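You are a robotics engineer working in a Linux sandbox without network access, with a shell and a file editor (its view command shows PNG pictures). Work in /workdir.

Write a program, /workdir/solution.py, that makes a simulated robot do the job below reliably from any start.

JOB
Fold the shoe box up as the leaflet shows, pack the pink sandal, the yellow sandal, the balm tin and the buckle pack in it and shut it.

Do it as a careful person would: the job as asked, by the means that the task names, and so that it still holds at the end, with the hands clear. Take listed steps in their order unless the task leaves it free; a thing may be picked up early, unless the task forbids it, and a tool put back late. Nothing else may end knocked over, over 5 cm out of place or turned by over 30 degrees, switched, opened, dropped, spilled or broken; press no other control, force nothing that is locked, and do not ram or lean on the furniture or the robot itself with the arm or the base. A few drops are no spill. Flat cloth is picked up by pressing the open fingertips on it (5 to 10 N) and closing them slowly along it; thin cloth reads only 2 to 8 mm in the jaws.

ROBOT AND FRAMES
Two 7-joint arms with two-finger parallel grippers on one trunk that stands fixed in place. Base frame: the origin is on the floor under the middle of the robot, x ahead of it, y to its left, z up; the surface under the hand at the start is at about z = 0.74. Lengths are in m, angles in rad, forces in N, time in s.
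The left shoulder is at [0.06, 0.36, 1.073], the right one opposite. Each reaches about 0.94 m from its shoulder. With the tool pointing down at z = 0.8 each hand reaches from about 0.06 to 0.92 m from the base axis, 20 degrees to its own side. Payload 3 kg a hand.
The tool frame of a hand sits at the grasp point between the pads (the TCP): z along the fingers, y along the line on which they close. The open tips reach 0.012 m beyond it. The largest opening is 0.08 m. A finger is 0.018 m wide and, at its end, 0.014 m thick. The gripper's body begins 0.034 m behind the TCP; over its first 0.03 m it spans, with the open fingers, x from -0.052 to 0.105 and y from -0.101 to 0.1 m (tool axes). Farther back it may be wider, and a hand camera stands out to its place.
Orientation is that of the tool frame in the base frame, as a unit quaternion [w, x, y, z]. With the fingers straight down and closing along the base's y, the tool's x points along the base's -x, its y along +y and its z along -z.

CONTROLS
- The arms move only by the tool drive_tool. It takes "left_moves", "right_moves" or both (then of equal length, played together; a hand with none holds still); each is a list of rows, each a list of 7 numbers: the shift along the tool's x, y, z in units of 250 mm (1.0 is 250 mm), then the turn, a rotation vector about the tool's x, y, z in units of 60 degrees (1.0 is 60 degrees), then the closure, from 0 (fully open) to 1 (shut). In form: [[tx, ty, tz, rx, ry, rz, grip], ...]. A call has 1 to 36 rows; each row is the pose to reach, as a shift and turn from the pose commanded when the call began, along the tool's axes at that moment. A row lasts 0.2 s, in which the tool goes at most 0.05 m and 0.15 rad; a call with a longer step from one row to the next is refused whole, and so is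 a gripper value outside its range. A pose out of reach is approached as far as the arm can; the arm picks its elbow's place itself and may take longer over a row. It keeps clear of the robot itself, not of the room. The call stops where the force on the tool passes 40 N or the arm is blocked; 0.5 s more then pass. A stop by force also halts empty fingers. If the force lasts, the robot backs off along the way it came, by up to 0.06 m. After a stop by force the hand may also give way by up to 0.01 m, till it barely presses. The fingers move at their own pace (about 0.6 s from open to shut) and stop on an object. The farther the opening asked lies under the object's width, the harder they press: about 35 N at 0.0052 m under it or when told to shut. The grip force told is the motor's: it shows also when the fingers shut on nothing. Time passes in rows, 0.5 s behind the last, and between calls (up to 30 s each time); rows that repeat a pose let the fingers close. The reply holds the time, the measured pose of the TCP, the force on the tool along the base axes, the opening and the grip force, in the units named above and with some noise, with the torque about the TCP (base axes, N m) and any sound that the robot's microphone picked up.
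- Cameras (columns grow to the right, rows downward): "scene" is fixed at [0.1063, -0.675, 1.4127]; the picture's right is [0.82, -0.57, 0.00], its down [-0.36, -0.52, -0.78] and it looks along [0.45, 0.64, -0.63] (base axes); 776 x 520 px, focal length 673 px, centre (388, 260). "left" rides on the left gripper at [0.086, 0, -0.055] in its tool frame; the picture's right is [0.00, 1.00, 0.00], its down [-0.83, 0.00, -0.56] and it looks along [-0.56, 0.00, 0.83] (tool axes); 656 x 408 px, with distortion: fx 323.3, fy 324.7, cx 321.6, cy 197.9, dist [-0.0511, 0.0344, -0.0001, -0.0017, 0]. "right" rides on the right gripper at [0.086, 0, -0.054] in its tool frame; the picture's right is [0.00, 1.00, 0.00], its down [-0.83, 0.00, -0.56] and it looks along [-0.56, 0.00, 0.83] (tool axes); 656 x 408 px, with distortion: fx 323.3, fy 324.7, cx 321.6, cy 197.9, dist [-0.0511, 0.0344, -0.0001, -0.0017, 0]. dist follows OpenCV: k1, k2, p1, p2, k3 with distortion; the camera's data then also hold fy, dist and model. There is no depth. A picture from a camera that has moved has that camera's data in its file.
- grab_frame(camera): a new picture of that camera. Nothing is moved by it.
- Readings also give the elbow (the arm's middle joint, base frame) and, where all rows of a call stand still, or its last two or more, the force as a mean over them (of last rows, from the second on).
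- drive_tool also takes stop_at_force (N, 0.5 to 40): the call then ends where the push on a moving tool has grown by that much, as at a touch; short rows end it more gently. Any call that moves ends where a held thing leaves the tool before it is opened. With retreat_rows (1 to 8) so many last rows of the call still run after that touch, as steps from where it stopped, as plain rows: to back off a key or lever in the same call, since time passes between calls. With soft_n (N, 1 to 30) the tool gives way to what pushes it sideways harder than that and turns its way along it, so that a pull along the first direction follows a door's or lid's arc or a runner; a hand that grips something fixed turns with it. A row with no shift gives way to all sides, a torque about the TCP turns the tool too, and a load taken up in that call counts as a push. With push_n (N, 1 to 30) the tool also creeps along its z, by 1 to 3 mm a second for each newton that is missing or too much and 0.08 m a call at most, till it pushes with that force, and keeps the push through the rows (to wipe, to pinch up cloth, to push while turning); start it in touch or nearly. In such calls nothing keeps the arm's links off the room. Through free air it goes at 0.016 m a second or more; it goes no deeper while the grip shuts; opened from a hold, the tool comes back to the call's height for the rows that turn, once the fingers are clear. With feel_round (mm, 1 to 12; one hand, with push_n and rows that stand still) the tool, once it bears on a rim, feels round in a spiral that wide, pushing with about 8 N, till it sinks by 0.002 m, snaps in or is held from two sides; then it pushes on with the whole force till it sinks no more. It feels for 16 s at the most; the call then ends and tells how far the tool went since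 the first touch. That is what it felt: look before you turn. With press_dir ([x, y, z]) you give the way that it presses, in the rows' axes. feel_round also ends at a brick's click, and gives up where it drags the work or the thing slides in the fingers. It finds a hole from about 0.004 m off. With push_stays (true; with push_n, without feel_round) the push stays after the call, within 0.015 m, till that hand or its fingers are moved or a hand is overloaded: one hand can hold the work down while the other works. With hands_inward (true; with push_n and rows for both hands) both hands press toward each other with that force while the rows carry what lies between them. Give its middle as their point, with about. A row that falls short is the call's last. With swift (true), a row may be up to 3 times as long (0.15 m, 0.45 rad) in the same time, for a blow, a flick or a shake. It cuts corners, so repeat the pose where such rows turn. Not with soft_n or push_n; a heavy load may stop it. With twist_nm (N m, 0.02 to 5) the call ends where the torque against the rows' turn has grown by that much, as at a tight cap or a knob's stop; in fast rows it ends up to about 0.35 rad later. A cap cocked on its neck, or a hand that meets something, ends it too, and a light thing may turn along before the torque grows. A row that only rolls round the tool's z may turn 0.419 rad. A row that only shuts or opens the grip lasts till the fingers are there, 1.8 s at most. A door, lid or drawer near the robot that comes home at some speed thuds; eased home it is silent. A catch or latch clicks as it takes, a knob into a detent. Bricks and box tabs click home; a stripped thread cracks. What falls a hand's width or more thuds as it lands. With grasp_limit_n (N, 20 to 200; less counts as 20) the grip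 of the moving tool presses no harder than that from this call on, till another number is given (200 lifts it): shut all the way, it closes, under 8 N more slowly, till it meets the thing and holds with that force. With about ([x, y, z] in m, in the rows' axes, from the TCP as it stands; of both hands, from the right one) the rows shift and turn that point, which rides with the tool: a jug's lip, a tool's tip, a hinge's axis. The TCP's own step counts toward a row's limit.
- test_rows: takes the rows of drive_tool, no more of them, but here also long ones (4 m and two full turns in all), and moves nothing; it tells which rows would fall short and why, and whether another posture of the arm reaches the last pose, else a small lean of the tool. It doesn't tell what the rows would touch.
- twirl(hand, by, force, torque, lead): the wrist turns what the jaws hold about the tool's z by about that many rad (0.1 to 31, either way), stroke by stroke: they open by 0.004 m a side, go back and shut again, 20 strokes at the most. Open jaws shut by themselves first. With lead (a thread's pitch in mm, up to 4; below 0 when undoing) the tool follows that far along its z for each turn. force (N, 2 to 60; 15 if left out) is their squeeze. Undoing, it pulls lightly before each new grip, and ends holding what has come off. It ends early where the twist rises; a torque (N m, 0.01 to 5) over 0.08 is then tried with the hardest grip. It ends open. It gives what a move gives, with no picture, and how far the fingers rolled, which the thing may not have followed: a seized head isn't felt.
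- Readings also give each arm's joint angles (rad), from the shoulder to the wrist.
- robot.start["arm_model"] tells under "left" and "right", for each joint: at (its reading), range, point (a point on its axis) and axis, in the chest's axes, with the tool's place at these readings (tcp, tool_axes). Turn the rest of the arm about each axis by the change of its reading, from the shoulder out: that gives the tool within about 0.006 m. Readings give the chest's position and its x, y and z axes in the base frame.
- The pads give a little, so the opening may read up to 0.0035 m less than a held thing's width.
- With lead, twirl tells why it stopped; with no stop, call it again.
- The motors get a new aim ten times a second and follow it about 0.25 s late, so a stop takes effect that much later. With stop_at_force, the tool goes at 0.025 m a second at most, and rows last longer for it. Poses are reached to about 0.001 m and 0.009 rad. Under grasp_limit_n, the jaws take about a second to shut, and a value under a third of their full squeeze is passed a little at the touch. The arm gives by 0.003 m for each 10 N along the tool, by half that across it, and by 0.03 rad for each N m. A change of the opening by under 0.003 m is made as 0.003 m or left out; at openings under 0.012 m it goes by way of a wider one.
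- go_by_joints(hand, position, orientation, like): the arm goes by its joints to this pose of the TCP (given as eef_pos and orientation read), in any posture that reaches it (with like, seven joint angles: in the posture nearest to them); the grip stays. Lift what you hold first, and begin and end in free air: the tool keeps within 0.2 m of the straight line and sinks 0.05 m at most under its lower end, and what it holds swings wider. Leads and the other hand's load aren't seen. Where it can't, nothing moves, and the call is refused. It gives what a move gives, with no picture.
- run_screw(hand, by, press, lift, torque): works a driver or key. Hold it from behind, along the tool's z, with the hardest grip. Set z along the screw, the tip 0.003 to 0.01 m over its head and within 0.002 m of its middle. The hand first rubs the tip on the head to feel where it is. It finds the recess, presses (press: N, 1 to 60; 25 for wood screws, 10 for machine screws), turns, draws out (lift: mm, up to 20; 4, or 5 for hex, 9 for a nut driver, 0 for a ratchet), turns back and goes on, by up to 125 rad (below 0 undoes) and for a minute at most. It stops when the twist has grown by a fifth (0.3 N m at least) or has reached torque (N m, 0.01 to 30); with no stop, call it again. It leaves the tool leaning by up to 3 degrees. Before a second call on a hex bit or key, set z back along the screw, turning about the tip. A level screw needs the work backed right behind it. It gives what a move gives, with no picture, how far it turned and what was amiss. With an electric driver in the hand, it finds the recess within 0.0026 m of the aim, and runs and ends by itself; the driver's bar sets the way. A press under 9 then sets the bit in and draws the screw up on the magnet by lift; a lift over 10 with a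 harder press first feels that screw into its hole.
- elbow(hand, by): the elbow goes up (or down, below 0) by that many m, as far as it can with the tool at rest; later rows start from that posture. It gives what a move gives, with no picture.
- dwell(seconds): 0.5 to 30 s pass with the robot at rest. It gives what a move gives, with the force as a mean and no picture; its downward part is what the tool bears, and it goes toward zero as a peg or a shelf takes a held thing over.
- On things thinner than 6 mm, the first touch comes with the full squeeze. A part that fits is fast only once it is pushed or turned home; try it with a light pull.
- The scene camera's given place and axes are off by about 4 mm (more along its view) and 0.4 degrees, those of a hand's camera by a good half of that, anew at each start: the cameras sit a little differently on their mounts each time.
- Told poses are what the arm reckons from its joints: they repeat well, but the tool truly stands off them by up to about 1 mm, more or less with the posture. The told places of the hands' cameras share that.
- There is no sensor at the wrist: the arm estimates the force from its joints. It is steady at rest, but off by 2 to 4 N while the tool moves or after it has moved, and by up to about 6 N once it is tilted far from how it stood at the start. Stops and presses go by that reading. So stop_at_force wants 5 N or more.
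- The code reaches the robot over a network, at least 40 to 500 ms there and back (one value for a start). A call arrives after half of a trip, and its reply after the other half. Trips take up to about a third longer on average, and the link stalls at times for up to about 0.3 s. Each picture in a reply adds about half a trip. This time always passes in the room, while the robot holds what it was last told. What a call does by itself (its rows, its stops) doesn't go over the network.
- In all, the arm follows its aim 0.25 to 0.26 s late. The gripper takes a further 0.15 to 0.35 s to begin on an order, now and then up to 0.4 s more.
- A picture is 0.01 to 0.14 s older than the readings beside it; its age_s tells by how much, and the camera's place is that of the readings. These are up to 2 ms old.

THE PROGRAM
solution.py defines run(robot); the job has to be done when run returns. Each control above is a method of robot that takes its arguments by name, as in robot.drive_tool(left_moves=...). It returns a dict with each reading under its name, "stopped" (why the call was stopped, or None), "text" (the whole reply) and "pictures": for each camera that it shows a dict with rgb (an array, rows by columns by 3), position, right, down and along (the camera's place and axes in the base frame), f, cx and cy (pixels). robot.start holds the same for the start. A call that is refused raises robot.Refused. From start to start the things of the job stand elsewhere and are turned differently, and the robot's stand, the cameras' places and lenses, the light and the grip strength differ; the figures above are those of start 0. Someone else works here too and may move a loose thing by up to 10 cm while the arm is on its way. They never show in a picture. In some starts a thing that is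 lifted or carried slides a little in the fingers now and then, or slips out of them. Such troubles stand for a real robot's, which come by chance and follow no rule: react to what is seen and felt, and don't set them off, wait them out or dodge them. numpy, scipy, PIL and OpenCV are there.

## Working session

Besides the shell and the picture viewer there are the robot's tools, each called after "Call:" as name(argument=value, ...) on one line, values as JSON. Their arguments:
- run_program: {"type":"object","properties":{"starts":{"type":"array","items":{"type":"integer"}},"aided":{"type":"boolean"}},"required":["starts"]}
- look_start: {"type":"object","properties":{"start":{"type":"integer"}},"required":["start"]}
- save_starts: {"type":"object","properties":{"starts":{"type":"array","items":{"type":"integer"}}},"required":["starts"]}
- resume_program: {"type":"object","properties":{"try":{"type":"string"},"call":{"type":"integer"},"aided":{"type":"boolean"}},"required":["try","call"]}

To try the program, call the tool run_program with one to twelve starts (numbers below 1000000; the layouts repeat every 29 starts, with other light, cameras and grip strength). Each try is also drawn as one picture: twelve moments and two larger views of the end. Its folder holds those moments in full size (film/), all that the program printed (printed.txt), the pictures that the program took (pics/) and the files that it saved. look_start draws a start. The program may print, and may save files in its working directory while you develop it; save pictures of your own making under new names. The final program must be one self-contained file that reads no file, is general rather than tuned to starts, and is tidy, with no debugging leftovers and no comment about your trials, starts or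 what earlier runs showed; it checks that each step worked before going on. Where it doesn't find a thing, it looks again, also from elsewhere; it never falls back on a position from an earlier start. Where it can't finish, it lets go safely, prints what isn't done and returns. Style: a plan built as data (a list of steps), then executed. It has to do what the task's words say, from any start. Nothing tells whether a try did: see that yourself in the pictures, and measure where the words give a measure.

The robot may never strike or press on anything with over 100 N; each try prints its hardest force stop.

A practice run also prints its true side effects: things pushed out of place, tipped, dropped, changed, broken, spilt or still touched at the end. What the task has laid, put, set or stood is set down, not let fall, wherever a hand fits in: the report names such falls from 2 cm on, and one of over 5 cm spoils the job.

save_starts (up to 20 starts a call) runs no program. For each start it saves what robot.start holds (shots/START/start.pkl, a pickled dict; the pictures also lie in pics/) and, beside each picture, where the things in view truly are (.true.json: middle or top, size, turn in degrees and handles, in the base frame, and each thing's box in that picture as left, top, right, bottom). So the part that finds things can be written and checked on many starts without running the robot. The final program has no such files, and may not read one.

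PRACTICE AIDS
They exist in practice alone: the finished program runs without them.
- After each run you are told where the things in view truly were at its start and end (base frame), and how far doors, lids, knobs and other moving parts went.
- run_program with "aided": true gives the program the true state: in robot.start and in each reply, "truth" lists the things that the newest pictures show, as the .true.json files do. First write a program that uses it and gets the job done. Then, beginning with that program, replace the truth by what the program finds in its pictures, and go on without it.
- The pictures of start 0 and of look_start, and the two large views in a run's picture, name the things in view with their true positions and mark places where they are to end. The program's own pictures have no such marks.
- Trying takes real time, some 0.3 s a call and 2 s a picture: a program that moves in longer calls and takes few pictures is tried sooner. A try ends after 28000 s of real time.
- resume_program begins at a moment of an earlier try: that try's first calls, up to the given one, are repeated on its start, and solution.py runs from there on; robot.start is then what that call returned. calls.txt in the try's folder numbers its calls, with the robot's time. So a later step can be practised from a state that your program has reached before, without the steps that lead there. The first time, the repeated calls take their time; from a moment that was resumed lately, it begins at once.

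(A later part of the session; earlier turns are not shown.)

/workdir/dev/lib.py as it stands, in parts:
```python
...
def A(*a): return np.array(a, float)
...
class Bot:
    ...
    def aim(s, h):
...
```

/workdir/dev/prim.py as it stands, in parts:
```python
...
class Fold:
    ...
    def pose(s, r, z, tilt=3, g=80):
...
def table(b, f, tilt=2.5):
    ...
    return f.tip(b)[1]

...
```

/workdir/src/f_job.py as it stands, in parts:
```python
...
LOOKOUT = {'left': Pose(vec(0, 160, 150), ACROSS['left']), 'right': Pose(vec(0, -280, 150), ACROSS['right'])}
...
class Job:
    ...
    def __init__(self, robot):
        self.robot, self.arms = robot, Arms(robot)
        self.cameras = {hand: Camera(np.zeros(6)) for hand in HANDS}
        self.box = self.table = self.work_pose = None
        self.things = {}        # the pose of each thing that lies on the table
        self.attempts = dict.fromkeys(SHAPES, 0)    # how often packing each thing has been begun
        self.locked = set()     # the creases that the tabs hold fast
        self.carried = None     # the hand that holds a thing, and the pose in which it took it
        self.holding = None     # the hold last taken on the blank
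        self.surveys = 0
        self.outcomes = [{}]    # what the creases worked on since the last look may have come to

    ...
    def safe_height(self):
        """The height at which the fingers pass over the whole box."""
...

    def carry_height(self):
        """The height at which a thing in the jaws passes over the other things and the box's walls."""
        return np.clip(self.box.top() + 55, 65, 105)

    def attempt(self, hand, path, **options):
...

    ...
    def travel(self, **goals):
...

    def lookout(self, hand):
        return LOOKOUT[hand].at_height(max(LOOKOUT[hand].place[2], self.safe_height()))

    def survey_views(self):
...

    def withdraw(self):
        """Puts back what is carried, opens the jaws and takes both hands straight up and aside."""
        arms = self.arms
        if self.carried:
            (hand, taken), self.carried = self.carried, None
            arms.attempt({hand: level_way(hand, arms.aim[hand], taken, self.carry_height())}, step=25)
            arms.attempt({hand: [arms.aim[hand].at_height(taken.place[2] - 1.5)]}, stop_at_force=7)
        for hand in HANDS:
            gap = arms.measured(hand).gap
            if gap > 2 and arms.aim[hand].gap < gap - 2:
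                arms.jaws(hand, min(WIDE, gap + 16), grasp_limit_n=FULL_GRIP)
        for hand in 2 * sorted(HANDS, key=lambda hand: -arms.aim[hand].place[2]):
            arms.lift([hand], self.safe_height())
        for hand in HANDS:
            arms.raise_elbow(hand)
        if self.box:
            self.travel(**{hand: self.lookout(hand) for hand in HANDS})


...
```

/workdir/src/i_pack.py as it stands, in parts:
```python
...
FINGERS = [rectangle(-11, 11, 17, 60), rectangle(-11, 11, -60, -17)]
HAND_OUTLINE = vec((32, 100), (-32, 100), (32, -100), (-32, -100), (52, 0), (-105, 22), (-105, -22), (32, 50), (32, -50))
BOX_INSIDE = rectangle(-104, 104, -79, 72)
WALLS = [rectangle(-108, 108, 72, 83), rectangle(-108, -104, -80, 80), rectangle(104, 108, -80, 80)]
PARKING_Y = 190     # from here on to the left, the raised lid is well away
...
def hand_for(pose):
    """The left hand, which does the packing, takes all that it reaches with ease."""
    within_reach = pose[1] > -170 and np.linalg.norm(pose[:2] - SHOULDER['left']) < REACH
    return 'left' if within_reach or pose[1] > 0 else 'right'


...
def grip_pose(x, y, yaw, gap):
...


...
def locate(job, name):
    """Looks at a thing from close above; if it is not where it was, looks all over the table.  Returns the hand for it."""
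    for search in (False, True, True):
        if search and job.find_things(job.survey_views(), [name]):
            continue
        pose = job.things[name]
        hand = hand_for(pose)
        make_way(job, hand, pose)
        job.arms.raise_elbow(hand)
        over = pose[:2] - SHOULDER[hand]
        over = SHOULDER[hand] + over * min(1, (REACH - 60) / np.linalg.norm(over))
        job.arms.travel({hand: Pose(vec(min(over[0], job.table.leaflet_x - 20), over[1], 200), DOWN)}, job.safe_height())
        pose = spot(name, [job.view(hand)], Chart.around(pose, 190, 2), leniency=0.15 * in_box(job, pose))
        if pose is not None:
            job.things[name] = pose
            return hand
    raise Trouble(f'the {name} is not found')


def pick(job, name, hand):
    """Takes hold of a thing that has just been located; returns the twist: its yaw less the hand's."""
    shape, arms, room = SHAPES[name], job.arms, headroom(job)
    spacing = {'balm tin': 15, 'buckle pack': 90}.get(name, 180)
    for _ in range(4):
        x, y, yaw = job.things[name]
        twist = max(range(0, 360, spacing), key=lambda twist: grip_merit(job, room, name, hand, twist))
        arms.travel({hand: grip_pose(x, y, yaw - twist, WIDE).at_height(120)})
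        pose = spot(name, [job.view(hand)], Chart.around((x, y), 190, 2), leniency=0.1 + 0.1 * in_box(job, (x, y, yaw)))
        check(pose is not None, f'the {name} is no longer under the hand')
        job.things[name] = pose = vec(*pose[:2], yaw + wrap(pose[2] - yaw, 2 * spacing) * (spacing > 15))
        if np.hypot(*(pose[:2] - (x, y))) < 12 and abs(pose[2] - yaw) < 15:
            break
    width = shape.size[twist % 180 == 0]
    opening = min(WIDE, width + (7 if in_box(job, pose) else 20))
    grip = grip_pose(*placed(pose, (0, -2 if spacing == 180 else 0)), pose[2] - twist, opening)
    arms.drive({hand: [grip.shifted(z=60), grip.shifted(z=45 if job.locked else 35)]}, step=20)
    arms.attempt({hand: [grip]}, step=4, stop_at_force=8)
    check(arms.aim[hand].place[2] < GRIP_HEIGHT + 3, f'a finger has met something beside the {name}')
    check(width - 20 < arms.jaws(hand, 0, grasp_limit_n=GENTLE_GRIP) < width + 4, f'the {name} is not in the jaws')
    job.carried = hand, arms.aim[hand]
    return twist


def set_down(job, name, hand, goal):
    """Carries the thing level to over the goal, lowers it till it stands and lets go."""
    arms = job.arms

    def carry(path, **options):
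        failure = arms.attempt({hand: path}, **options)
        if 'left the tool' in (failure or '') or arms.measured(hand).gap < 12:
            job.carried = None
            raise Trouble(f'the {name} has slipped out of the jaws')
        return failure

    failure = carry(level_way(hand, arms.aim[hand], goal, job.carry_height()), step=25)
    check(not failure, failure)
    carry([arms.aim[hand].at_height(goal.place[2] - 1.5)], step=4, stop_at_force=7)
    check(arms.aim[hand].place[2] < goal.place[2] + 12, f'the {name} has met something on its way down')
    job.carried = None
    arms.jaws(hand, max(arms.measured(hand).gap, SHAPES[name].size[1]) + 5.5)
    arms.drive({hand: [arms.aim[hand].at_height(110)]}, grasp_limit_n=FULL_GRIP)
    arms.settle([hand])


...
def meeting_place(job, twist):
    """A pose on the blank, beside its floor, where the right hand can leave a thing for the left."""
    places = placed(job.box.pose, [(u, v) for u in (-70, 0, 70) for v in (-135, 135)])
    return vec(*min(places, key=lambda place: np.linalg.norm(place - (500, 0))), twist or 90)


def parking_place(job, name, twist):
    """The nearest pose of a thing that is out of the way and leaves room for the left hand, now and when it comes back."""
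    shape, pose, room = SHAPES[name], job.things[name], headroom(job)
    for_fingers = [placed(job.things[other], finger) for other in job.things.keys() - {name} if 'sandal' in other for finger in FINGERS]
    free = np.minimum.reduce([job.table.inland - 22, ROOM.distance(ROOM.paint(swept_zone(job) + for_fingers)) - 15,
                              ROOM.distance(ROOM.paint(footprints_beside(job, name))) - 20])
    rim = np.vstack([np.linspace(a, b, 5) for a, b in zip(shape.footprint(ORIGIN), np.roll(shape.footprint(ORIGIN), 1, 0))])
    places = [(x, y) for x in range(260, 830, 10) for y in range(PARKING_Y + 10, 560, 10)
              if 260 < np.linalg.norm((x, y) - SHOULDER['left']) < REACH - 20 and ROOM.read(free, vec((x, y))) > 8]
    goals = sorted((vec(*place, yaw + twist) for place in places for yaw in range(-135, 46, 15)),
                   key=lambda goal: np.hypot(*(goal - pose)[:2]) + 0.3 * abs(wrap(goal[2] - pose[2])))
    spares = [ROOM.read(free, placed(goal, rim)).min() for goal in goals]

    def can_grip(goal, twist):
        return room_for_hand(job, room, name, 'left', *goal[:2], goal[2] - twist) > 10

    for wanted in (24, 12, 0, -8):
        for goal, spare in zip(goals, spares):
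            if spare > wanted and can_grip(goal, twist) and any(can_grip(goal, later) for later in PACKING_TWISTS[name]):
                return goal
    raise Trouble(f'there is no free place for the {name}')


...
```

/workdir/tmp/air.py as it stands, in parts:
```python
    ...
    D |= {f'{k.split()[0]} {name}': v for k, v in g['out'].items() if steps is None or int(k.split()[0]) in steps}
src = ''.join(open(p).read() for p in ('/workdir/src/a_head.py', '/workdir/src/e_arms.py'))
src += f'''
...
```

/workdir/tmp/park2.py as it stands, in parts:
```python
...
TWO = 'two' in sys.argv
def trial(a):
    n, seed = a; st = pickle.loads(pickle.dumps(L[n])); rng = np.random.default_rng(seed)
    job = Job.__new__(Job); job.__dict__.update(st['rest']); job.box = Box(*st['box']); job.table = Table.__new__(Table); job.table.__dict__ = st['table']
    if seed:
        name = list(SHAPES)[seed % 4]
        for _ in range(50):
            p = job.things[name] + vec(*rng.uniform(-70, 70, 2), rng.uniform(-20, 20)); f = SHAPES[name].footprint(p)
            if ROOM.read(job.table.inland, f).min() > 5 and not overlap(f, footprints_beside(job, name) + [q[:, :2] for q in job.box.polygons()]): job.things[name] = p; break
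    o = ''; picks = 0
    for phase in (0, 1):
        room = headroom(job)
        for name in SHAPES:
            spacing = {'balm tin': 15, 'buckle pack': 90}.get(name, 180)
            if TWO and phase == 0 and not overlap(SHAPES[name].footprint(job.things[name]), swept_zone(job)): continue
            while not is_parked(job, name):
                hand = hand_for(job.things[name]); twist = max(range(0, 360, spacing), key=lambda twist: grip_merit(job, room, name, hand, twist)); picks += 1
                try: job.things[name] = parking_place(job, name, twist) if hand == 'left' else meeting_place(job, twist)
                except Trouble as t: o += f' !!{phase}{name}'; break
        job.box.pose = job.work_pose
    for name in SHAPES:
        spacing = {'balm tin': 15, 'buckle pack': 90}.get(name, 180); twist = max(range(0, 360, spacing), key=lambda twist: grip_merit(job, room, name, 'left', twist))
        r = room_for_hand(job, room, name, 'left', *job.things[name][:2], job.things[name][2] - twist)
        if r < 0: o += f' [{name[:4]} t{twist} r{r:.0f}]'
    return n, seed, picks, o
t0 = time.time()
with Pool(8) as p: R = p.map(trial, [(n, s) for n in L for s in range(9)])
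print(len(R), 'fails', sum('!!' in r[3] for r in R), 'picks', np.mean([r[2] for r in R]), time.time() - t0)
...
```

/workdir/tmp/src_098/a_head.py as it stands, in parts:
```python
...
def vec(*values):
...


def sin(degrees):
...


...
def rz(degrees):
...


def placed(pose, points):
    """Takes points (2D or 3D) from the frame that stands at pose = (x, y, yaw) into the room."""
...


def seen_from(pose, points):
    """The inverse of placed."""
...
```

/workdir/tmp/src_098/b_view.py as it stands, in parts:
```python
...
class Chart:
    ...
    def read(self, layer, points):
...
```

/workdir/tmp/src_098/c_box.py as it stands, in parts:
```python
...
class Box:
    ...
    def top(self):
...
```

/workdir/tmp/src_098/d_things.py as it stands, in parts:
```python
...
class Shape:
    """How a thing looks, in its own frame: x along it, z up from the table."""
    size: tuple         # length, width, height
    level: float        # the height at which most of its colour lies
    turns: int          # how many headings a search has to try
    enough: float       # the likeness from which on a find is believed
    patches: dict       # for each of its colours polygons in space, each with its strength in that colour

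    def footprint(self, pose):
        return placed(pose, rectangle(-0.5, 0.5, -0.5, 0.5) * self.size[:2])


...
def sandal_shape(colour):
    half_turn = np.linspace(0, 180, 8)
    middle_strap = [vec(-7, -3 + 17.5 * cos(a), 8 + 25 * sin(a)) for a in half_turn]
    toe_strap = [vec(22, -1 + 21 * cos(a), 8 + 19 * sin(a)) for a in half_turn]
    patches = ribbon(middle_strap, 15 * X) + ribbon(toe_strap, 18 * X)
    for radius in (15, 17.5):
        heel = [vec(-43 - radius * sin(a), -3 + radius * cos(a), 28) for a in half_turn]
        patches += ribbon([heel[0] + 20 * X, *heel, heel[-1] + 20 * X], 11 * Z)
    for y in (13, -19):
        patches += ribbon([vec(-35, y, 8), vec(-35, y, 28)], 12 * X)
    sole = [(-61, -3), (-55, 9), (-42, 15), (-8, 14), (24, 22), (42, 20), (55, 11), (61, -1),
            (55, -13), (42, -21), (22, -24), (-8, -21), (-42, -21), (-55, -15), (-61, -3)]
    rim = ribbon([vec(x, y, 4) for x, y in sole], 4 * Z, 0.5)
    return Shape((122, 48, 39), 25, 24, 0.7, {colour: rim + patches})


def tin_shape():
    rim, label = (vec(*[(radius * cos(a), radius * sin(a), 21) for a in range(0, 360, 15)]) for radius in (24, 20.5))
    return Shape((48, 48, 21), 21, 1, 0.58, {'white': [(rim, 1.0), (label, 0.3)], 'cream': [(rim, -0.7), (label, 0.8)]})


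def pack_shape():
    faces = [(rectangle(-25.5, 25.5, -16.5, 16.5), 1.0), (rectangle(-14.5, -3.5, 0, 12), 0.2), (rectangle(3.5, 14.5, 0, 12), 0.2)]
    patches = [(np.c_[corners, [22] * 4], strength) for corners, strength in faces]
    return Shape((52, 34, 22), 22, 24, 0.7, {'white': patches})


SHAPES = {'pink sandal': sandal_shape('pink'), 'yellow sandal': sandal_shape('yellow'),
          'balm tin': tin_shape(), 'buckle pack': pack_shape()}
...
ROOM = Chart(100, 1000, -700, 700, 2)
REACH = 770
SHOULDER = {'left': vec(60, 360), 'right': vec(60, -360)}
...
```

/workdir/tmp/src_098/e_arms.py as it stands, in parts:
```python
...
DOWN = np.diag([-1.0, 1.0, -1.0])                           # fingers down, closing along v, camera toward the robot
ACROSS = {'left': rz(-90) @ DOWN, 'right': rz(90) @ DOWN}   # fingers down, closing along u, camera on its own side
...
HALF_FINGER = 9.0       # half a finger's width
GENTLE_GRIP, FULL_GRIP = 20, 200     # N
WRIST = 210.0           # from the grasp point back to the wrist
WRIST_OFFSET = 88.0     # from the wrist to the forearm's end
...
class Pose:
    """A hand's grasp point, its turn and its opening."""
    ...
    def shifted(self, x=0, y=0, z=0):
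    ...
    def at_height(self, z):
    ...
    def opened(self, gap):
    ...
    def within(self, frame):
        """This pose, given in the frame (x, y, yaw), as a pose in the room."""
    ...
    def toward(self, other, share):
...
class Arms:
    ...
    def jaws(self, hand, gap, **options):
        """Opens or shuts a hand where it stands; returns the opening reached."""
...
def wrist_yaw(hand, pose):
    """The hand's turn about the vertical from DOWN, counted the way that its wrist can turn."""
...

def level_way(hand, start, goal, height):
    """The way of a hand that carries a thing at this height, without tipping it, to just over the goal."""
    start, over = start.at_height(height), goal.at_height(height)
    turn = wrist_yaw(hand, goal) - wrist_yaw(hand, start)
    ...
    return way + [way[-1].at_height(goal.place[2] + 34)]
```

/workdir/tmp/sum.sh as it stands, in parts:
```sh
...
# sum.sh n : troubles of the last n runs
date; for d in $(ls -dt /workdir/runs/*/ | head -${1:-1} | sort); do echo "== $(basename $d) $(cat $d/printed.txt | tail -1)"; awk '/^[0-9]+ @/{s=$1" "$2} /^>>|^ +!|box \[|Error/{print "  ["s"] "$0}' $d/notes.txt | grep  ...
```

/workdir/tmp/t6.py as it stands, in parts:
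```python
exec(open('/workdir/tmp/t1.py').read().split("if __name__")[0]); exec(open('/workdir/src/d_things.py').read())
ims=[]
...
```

```bash
cd /workdir && cp -r src tmp/src_100 && python3 - <<'E'
def sub(p, a, b, n=1):
    s = open(p).read(); assert s.count(a) >= 1, (p, a); assert n == 0 or s.count(a) == n, (p, a, s.count(a)); open(p, 'w').write(s.replace(a, b))
s = open('src/e_arms.py').read(); i = s.index('def level_way(')
open('src/e_arms.py', 'w').write(s[:i] + '''def within_reach(hand, pose):
    """The pose, drawn toward the shoulder if the arm would have to stretch for it."""
    offset = pose.place[:2] - SHOULDER[hand]
    return pose.shifted(*offset * min(0, (REACH - 60) / np.linalg.norm(offset) - 1))


def outline(hand, pose):
    """Points on the rim of an upright hand's body and camera, as seen from above."""
    return placed((*pose.place[:2], wrist_yaw(hand, pose)), HAND_OUTLINE)
''')
sub('src/e_arms.py', "GENTLE_GRIP, FULL_GRIP = 20, 200     # N\n", "HAND_OUTLINE = vec((32, 100), (-32, 100), (32, -100), (-32, -100), (52, 0), (-105, 22), (-105, -22), (32, 50), (32, -50))\nFULL_GRIP = 200         # N\n")
sub('src/i_pack.py', "HAND_OUTLINE = vec((32, 100), (-32, 100), (32, -100), (-32, -100), (52, 0), (-105, 22), (-105, -22), (32, 50), (32, -50))\n", "")
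sub('src/f_job.py', '''    def carry_height(self):
        """The height at which a thing in the jaws passes over the other things and the box's walls."""
        return np.clip(self.box.top() + 55, 65, 105)
''', '''    def carrying_way(self, goal):
        """A level way round the leaflet to over the goal; the thing clears the walls even if it tips in the jaws."""
        name, hand, _ = self.carried
        start, end = (pose.at_height(58 + 0.6 * SHAPES[name].size[0]).opened(0) for pose in (self.arms.aim[hand], goal))
        turn = wrist_yaw(hand, end) - wrist_yaw(hand, start)
        near, far = sorted((start.place, end.place), key=lambda place: place[0])
        aside = (far - near) * (-0.5, 0.5, 0)
        ways = [[replace(start.toward(end, share).shifted(*detour * sin(180 * share) * aside), turn=rz(share * turn) @ start.turn)
                 for share in np.linspace(0, 1, 9)] for detour in (0, 0.4, 0.8, 1.2)]
        return max(ways, key=lambda way: min(25, *(ROOM.read(self.table.room, outline(hand, pose)).min() for pose in way)))
''')
sub('src/f_job.py', "self.carried = None     # the hand that holds a thing, and the pose in which it took it", "self.carried = None     # the thing in the jaws, the hand that holds it, and the pose in which it took it")
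sub('src/f_job.py', '''    def withdraw(self):
        """Puts back what is carried, opens the jaws and takes both hands straight up and aside."""
        arms = self.arms
        if self.carried:
            (hand, taken), self.carried = self.carried, None
            arms.attempt({hand: level_way(hand, arms.aim[hand], taken, self.carry_height())}, step=25)
            arms.attempt({hand: [arms.aim[hand].at_height(taken.place[2] - 1.5)]}, stop_at_force=7)
''', '''    def put_back(self):
        """Returns the carried thing to its place; if it hangs heel down in the jaws, drawing it toe first lays it flat."""
        arms, (name, hand, taken) = self.arms, self.carried
        way, self.carried = self.carrying_way(taken), None
        arms.attempt({hand: way}, step=25)
        arms.attempt({hand: [arms.aim[hand].at_height(taken.place[2] - 1.5)]}, step=4, stop_at_force=7)
        hanging = arms.aim[hand].place[2] - taken.place[2]
        if hanging > 12:
            toward_toe = rz(self.things[name][2]) @ X
            arms.attempt({hand: [arms.aim[hand].shifted(*hanging * (0.8 * toward_toe - Z))]}, step=4, stop_at_force=20)

    def withdraw(self):
        """Puts back what is carried, opens the jaws and takes both hands straight up and aside."""
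        arms = self.arms
        if self.carried:
            self.put_back()
''')
sub('src/f_job.py', '''        return LOOKOUT[hand].at_height(max(LOOKOUT[hand].place[2], self.safe_height()))
''', '''        pose = LOOKOUT[hand].at_height(max(LOOKOUT[hand].place[2], self.safe_height()))
        return replace(pose, place=seen_from(self.box.pose, within_reach(hand, pose.within(self.box.pose)).place))
''')
P = 'src/i_pack.py'
sub(P, '''        over = pose[:2] - SHOULDER[hand]
        over = SHOULDER[hand] + over * min(1, (REACH - 60) / np.linalg.norm(over))
        job.arms.travel({hand: Pose(vec(min(over[0], job.table.leaflet_x - 20), over[1], 200), DOWN)}, job.safe_height())
''', '''        over = Pose(vec(min(pose[0], job.table.leaflet_x - 20), pose[1], 200), DOWN)
        job.arms.travel({hand: within_reach(hand, over)}, job.safe_height())
''')
sub(P, '''    within_reach = pose[1] > -170 and np.linalg.norm(pose[:2] - SHOULDER['left']) < REACH
    return 'left' if within_reach or pose[1] > 0 else 'right'
''', '''    at_ease = pose[1] > -170 and np.linalg.norm(pose[:2] - SHOULDER['left']) < REACH
    return 'left' if at_ease or pose[1] > 0 else 'right'
''')
sub(P, "grasp_limit_n=GENTLE_GRIP) < width + 4", "grasp_limit_n=shape.squeeze) < width + 4")
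sub(P, "job.carried = hand, arms.aim[hand]", "job.carried = name, hand, arms.aim[hand]")
sub(P, "carry(level_way(hand, arms.aim[hand], goal, job.carry_height()), step=25)", "carry(job.carrying_way(goal), step=25)")
sub(P, "for u in (-70, 0, 70) for v in (-135, 135)]", "for u in (-70, 0) for v in (-135, 135)]")
sub(P, '''    places = [(x, y) for x in range(260, 830, 10) for y in range(PARKING_Y + 10, 560, 10)
              if 260 < np.linalg.norm((x, y) - SHOULDER['left']) < REACH - 20 and ROOM.read(free, vec((x, y))) > 8]''',
'''    places = [(x, y) for x in range(260, 830, 10) for y in range(PARKING_Y + 10, 560, 10)
              if 260 < np.linalg.norm((x, y) - SHOULDER['left']) < REACH - 20 and ROOM.read(free, vec((x, y))) > 8
              and (x < job.table.leaflet_x - 20 or ROOM.read(room, vec((x, y))) > 125)]''')
D = 'src/d_things.py'
sub(D, "    level: float        # the height", "    squeeze: float      # N with which it may be gripped\n    level: float        # the height")
sub(D, "Shape((122, 48, 39), 25,", "Shape((122, 48, 39), 35, 25,"); sub(D, "Shape((48, 48, 21), 21,", "Shape((48, 48, 21), 20, 21,"); sub(D, "Shape((52, 34, 22), 22,", "Shape((52, 34, 22), 20, 22,")
sub(D, '"""How a thing looks, in its own frame: x along it, z up from the table."""', '"""What a thing is like, in its own frame: x along it (toward a sandal\'s toe), z up from the table."""')
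E
grep -n "outline\b" src/*.py | grep -v "panel.outline\|z_dev" | head -20; grep -n "GENTLE\|level_way\|carry_height" src/*.py
python3 - <<'E'
p='/workdir/tmp/park2.py'; s=open(p).read()
s=s.replace("""                try: job.things[name] = parking_place(job, name, twist) if hand == 'left' else meeting_place(job, twist)
""","""                try: a = job.things[name]; job.things[name] = b = parking_place(job, name, twist) if hand == 'left' else meeting_place(job, twist); o += way(job, name, hand, grip_pose(*a[:2], a[2] - twist, 0), grip_pose(*b[:2], b[2] - twist, 0))
""")
s=s.replace("""        if r < 0: o +=""","""        a = job.things[name]; o += way(job, name, 'left', grip_pose(*a[:2], a[2] - twist, 0), Pose(vec(48 * (name[0] == 'p'), -5, 20), ACROSS['left']).within(job.work_pose))
        if r < 0: o +=""")
s=s.replace("def trial(a):","""class A: pass
def way(job, name, hand, a, b):
    job.arms = A(); job.arms.aim = {hand: a}; job.carried = name, hand, a; w = job.carrying_way(b); r = [ROOM.read(job.table.room, outline(hand, p)).min() for p in w]
    det = np.linalg.norm(w[4].place - (w[0].place + w[8].place) / 2); near = min(np.linalg.norm(p.place[:2] - SHOULDER[hand]) for p in w)
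    return f' <{name[:2]}{hand[0]} r{min(r):.0f}@{np.argmin(r)} d{det:.0f} s{near:.0f}>' if min(r) < 8 or (det > 1 and 'v' in sys.argv) or near < 250 else ''
def trial(a):""").replace("for s in range(9)]","for s in range(1 if 'v' in sys.argv else 9)]")
open(p,'w').write(s)
E
OMP_NUM_THREADS=1 python3 tmp/park2.py v;  OMP_NUM_THREADS=1 python3 tmp/park2.py
```

```text
src/c_box.py:15:    outline: np.ndarray
src/c_box.py:16:    cuts: list              # the outline's sides that are cut edges
src/c_box.py:102:        return [PANELS[name].outline @ turn[:, :2].T + HALF_CARD * turn[:, 2] + shift
src/c_box.py:124:            outline = PANELS[name].outline.astype(np.float32)
src/c_box.py:125:            hidden[behind] |= np.array([cv2.pointPolygonTest(outline, (u, v), True) > -2 for u, v, _ in crossings], bool)
src/c_box.py:130:    """Compares the card seen in some views with the outline that a guess of the box would have in them."""
src/e_arms.py:208:def outline(hand, pose):
src/f_job.py:66:        return max(ways, key=lambda way: min(25, *(ROOM.read(self.table.room, outline(hand, pose)).min() for pose in way)))
src/i_pack.py:130:    return work_zone(job.work_pose) + [placed(pose, polygon) for pose in way for polygon in (outline, rectangle(-40, 40, -395, 255))]
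29 fails 0 picks 4.827586206896552 14.684932708740234
1/0 <bur r39@0 d98 s526>; 0/0 <yer r16@0 d144 s391> <yel r30@8 d218 s370> <yel r30@0 d172 s364>; 28/0 <bur r26@0 d82 s447>; 25/0 <yel r29@8 d118 s529> <yel r29@0 d85 s496>; 17/0 <bul r61@3 d172 s447> <bal r51@0 d74 s435> <bul r73@1 d164 s388>; 5/0 <yer r77@0 d0 s243> [pink t180 r-5]; 20/0 <yel r43@7 d66 s518>; 9/0 <yel r30@8 d207 s502> <pil r49@5 d61 s489> <yel r30@0 d168 s417>; 24/0 <yel r28@8 d159 s414> <yel r28@0 d155 s396>; 23/0 <pil r8@1 d14 s674> <pil r36@4 d70 s594>; 10/0 <pil r51@3 d69 s622>; 18/0 <yel r32@8 d189 s392> <yel r25@1 d71 s493>; 11/0 <bul r40@6 d112 s455> <bul r58@2 d85 s421>; 8/0 <yel r40@6 d100 s565> <yel r45@0 d87 s458>; 3/0 <yel r14@8 d96 s485> <bul r27@8 d239 s423> <bul r27@1 d98 s482>; 6/0 <bul r28@8 d232 s460> <bal r46@4 d77 s509> <bul r28@0 d186 s469>; 21/0 <bul r56@7 d109 s393> <bal r37@0 d67 s398>; 15/0 <bul r28@8 d83 s491> <bul r28@0 d147 s416>; 12/0 <bul r30@8 d212 s436> <bul r30@0 d170 s404>
261 fails 0 picks 4.854406130268199 136.88522863388062
1/1 <yer r7@0 d0 s470>; 1/5 <yer r-32@0 d0 s400>; 0/1 <yer r-52@0 d0 s463>; 0/5 <yer r-29@0 d151 s404>; 5/0 <yer r77@0 d0 s243> [pink t180 r-5]; 5/1 [pink t180 r-5]; 5/2 <yer r77@0 d0 s243>; 5/3 <yer r77@0 d0 s243> [pink t180 r-5]; 5/4 <yer r77@0 d0 s243> <pil r73@8 d0 s234>; 5/5 [pink t180 r-5]; 5/6 <yer r77@0 d0 s243>; 5/7 <yer r77@0 d0 s243> [pink t180 r-5]; 5/8 <yer r77@0 d0 s243>; 23/0 <pil r8@1 d14 s674>; 23/1 <pil r8@1 d14 s674>; 23/2 <pil r8@1 d14 s674>; 23/3 <pil r8@1 d14 s674>; 23/4 <pil r-21@0 d71 s604> [pink t180 r-21]; 23/5 <pil r8@1 d14 s674>; 23/6 <pil r8@1 d14 s674>; 23/7 <pil r8@1 d14 s674>; 10/4 <pil r0@0 d78 s628>; 10/7 <bur r5@0 d0 s548>; 12/3 <bur r7@0 d0 s406>; 12/5 <yer r-3@0 d0 s264>
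```

```bash
cd /workdir && sed -i 's/^def outline(hand, pose)/def hand_rim(hand, pose)/' src/e_arms.py && sed -i 's/outline(hand, pose)/hand_rim(hand, pose)/' src/f_job.py && sed -i 's/outline(hand, p)/hand_rim(hand, p)/' tmp/park2.py && sed -i 's/grep -v -E "heard|touch|push grew"/grep -v -E "heard|touch|push grew|peek|lock_tabs.*left the tool|changed by as much"/' tmp/sum.sh && ./build.py
```

```text
(no output)
```

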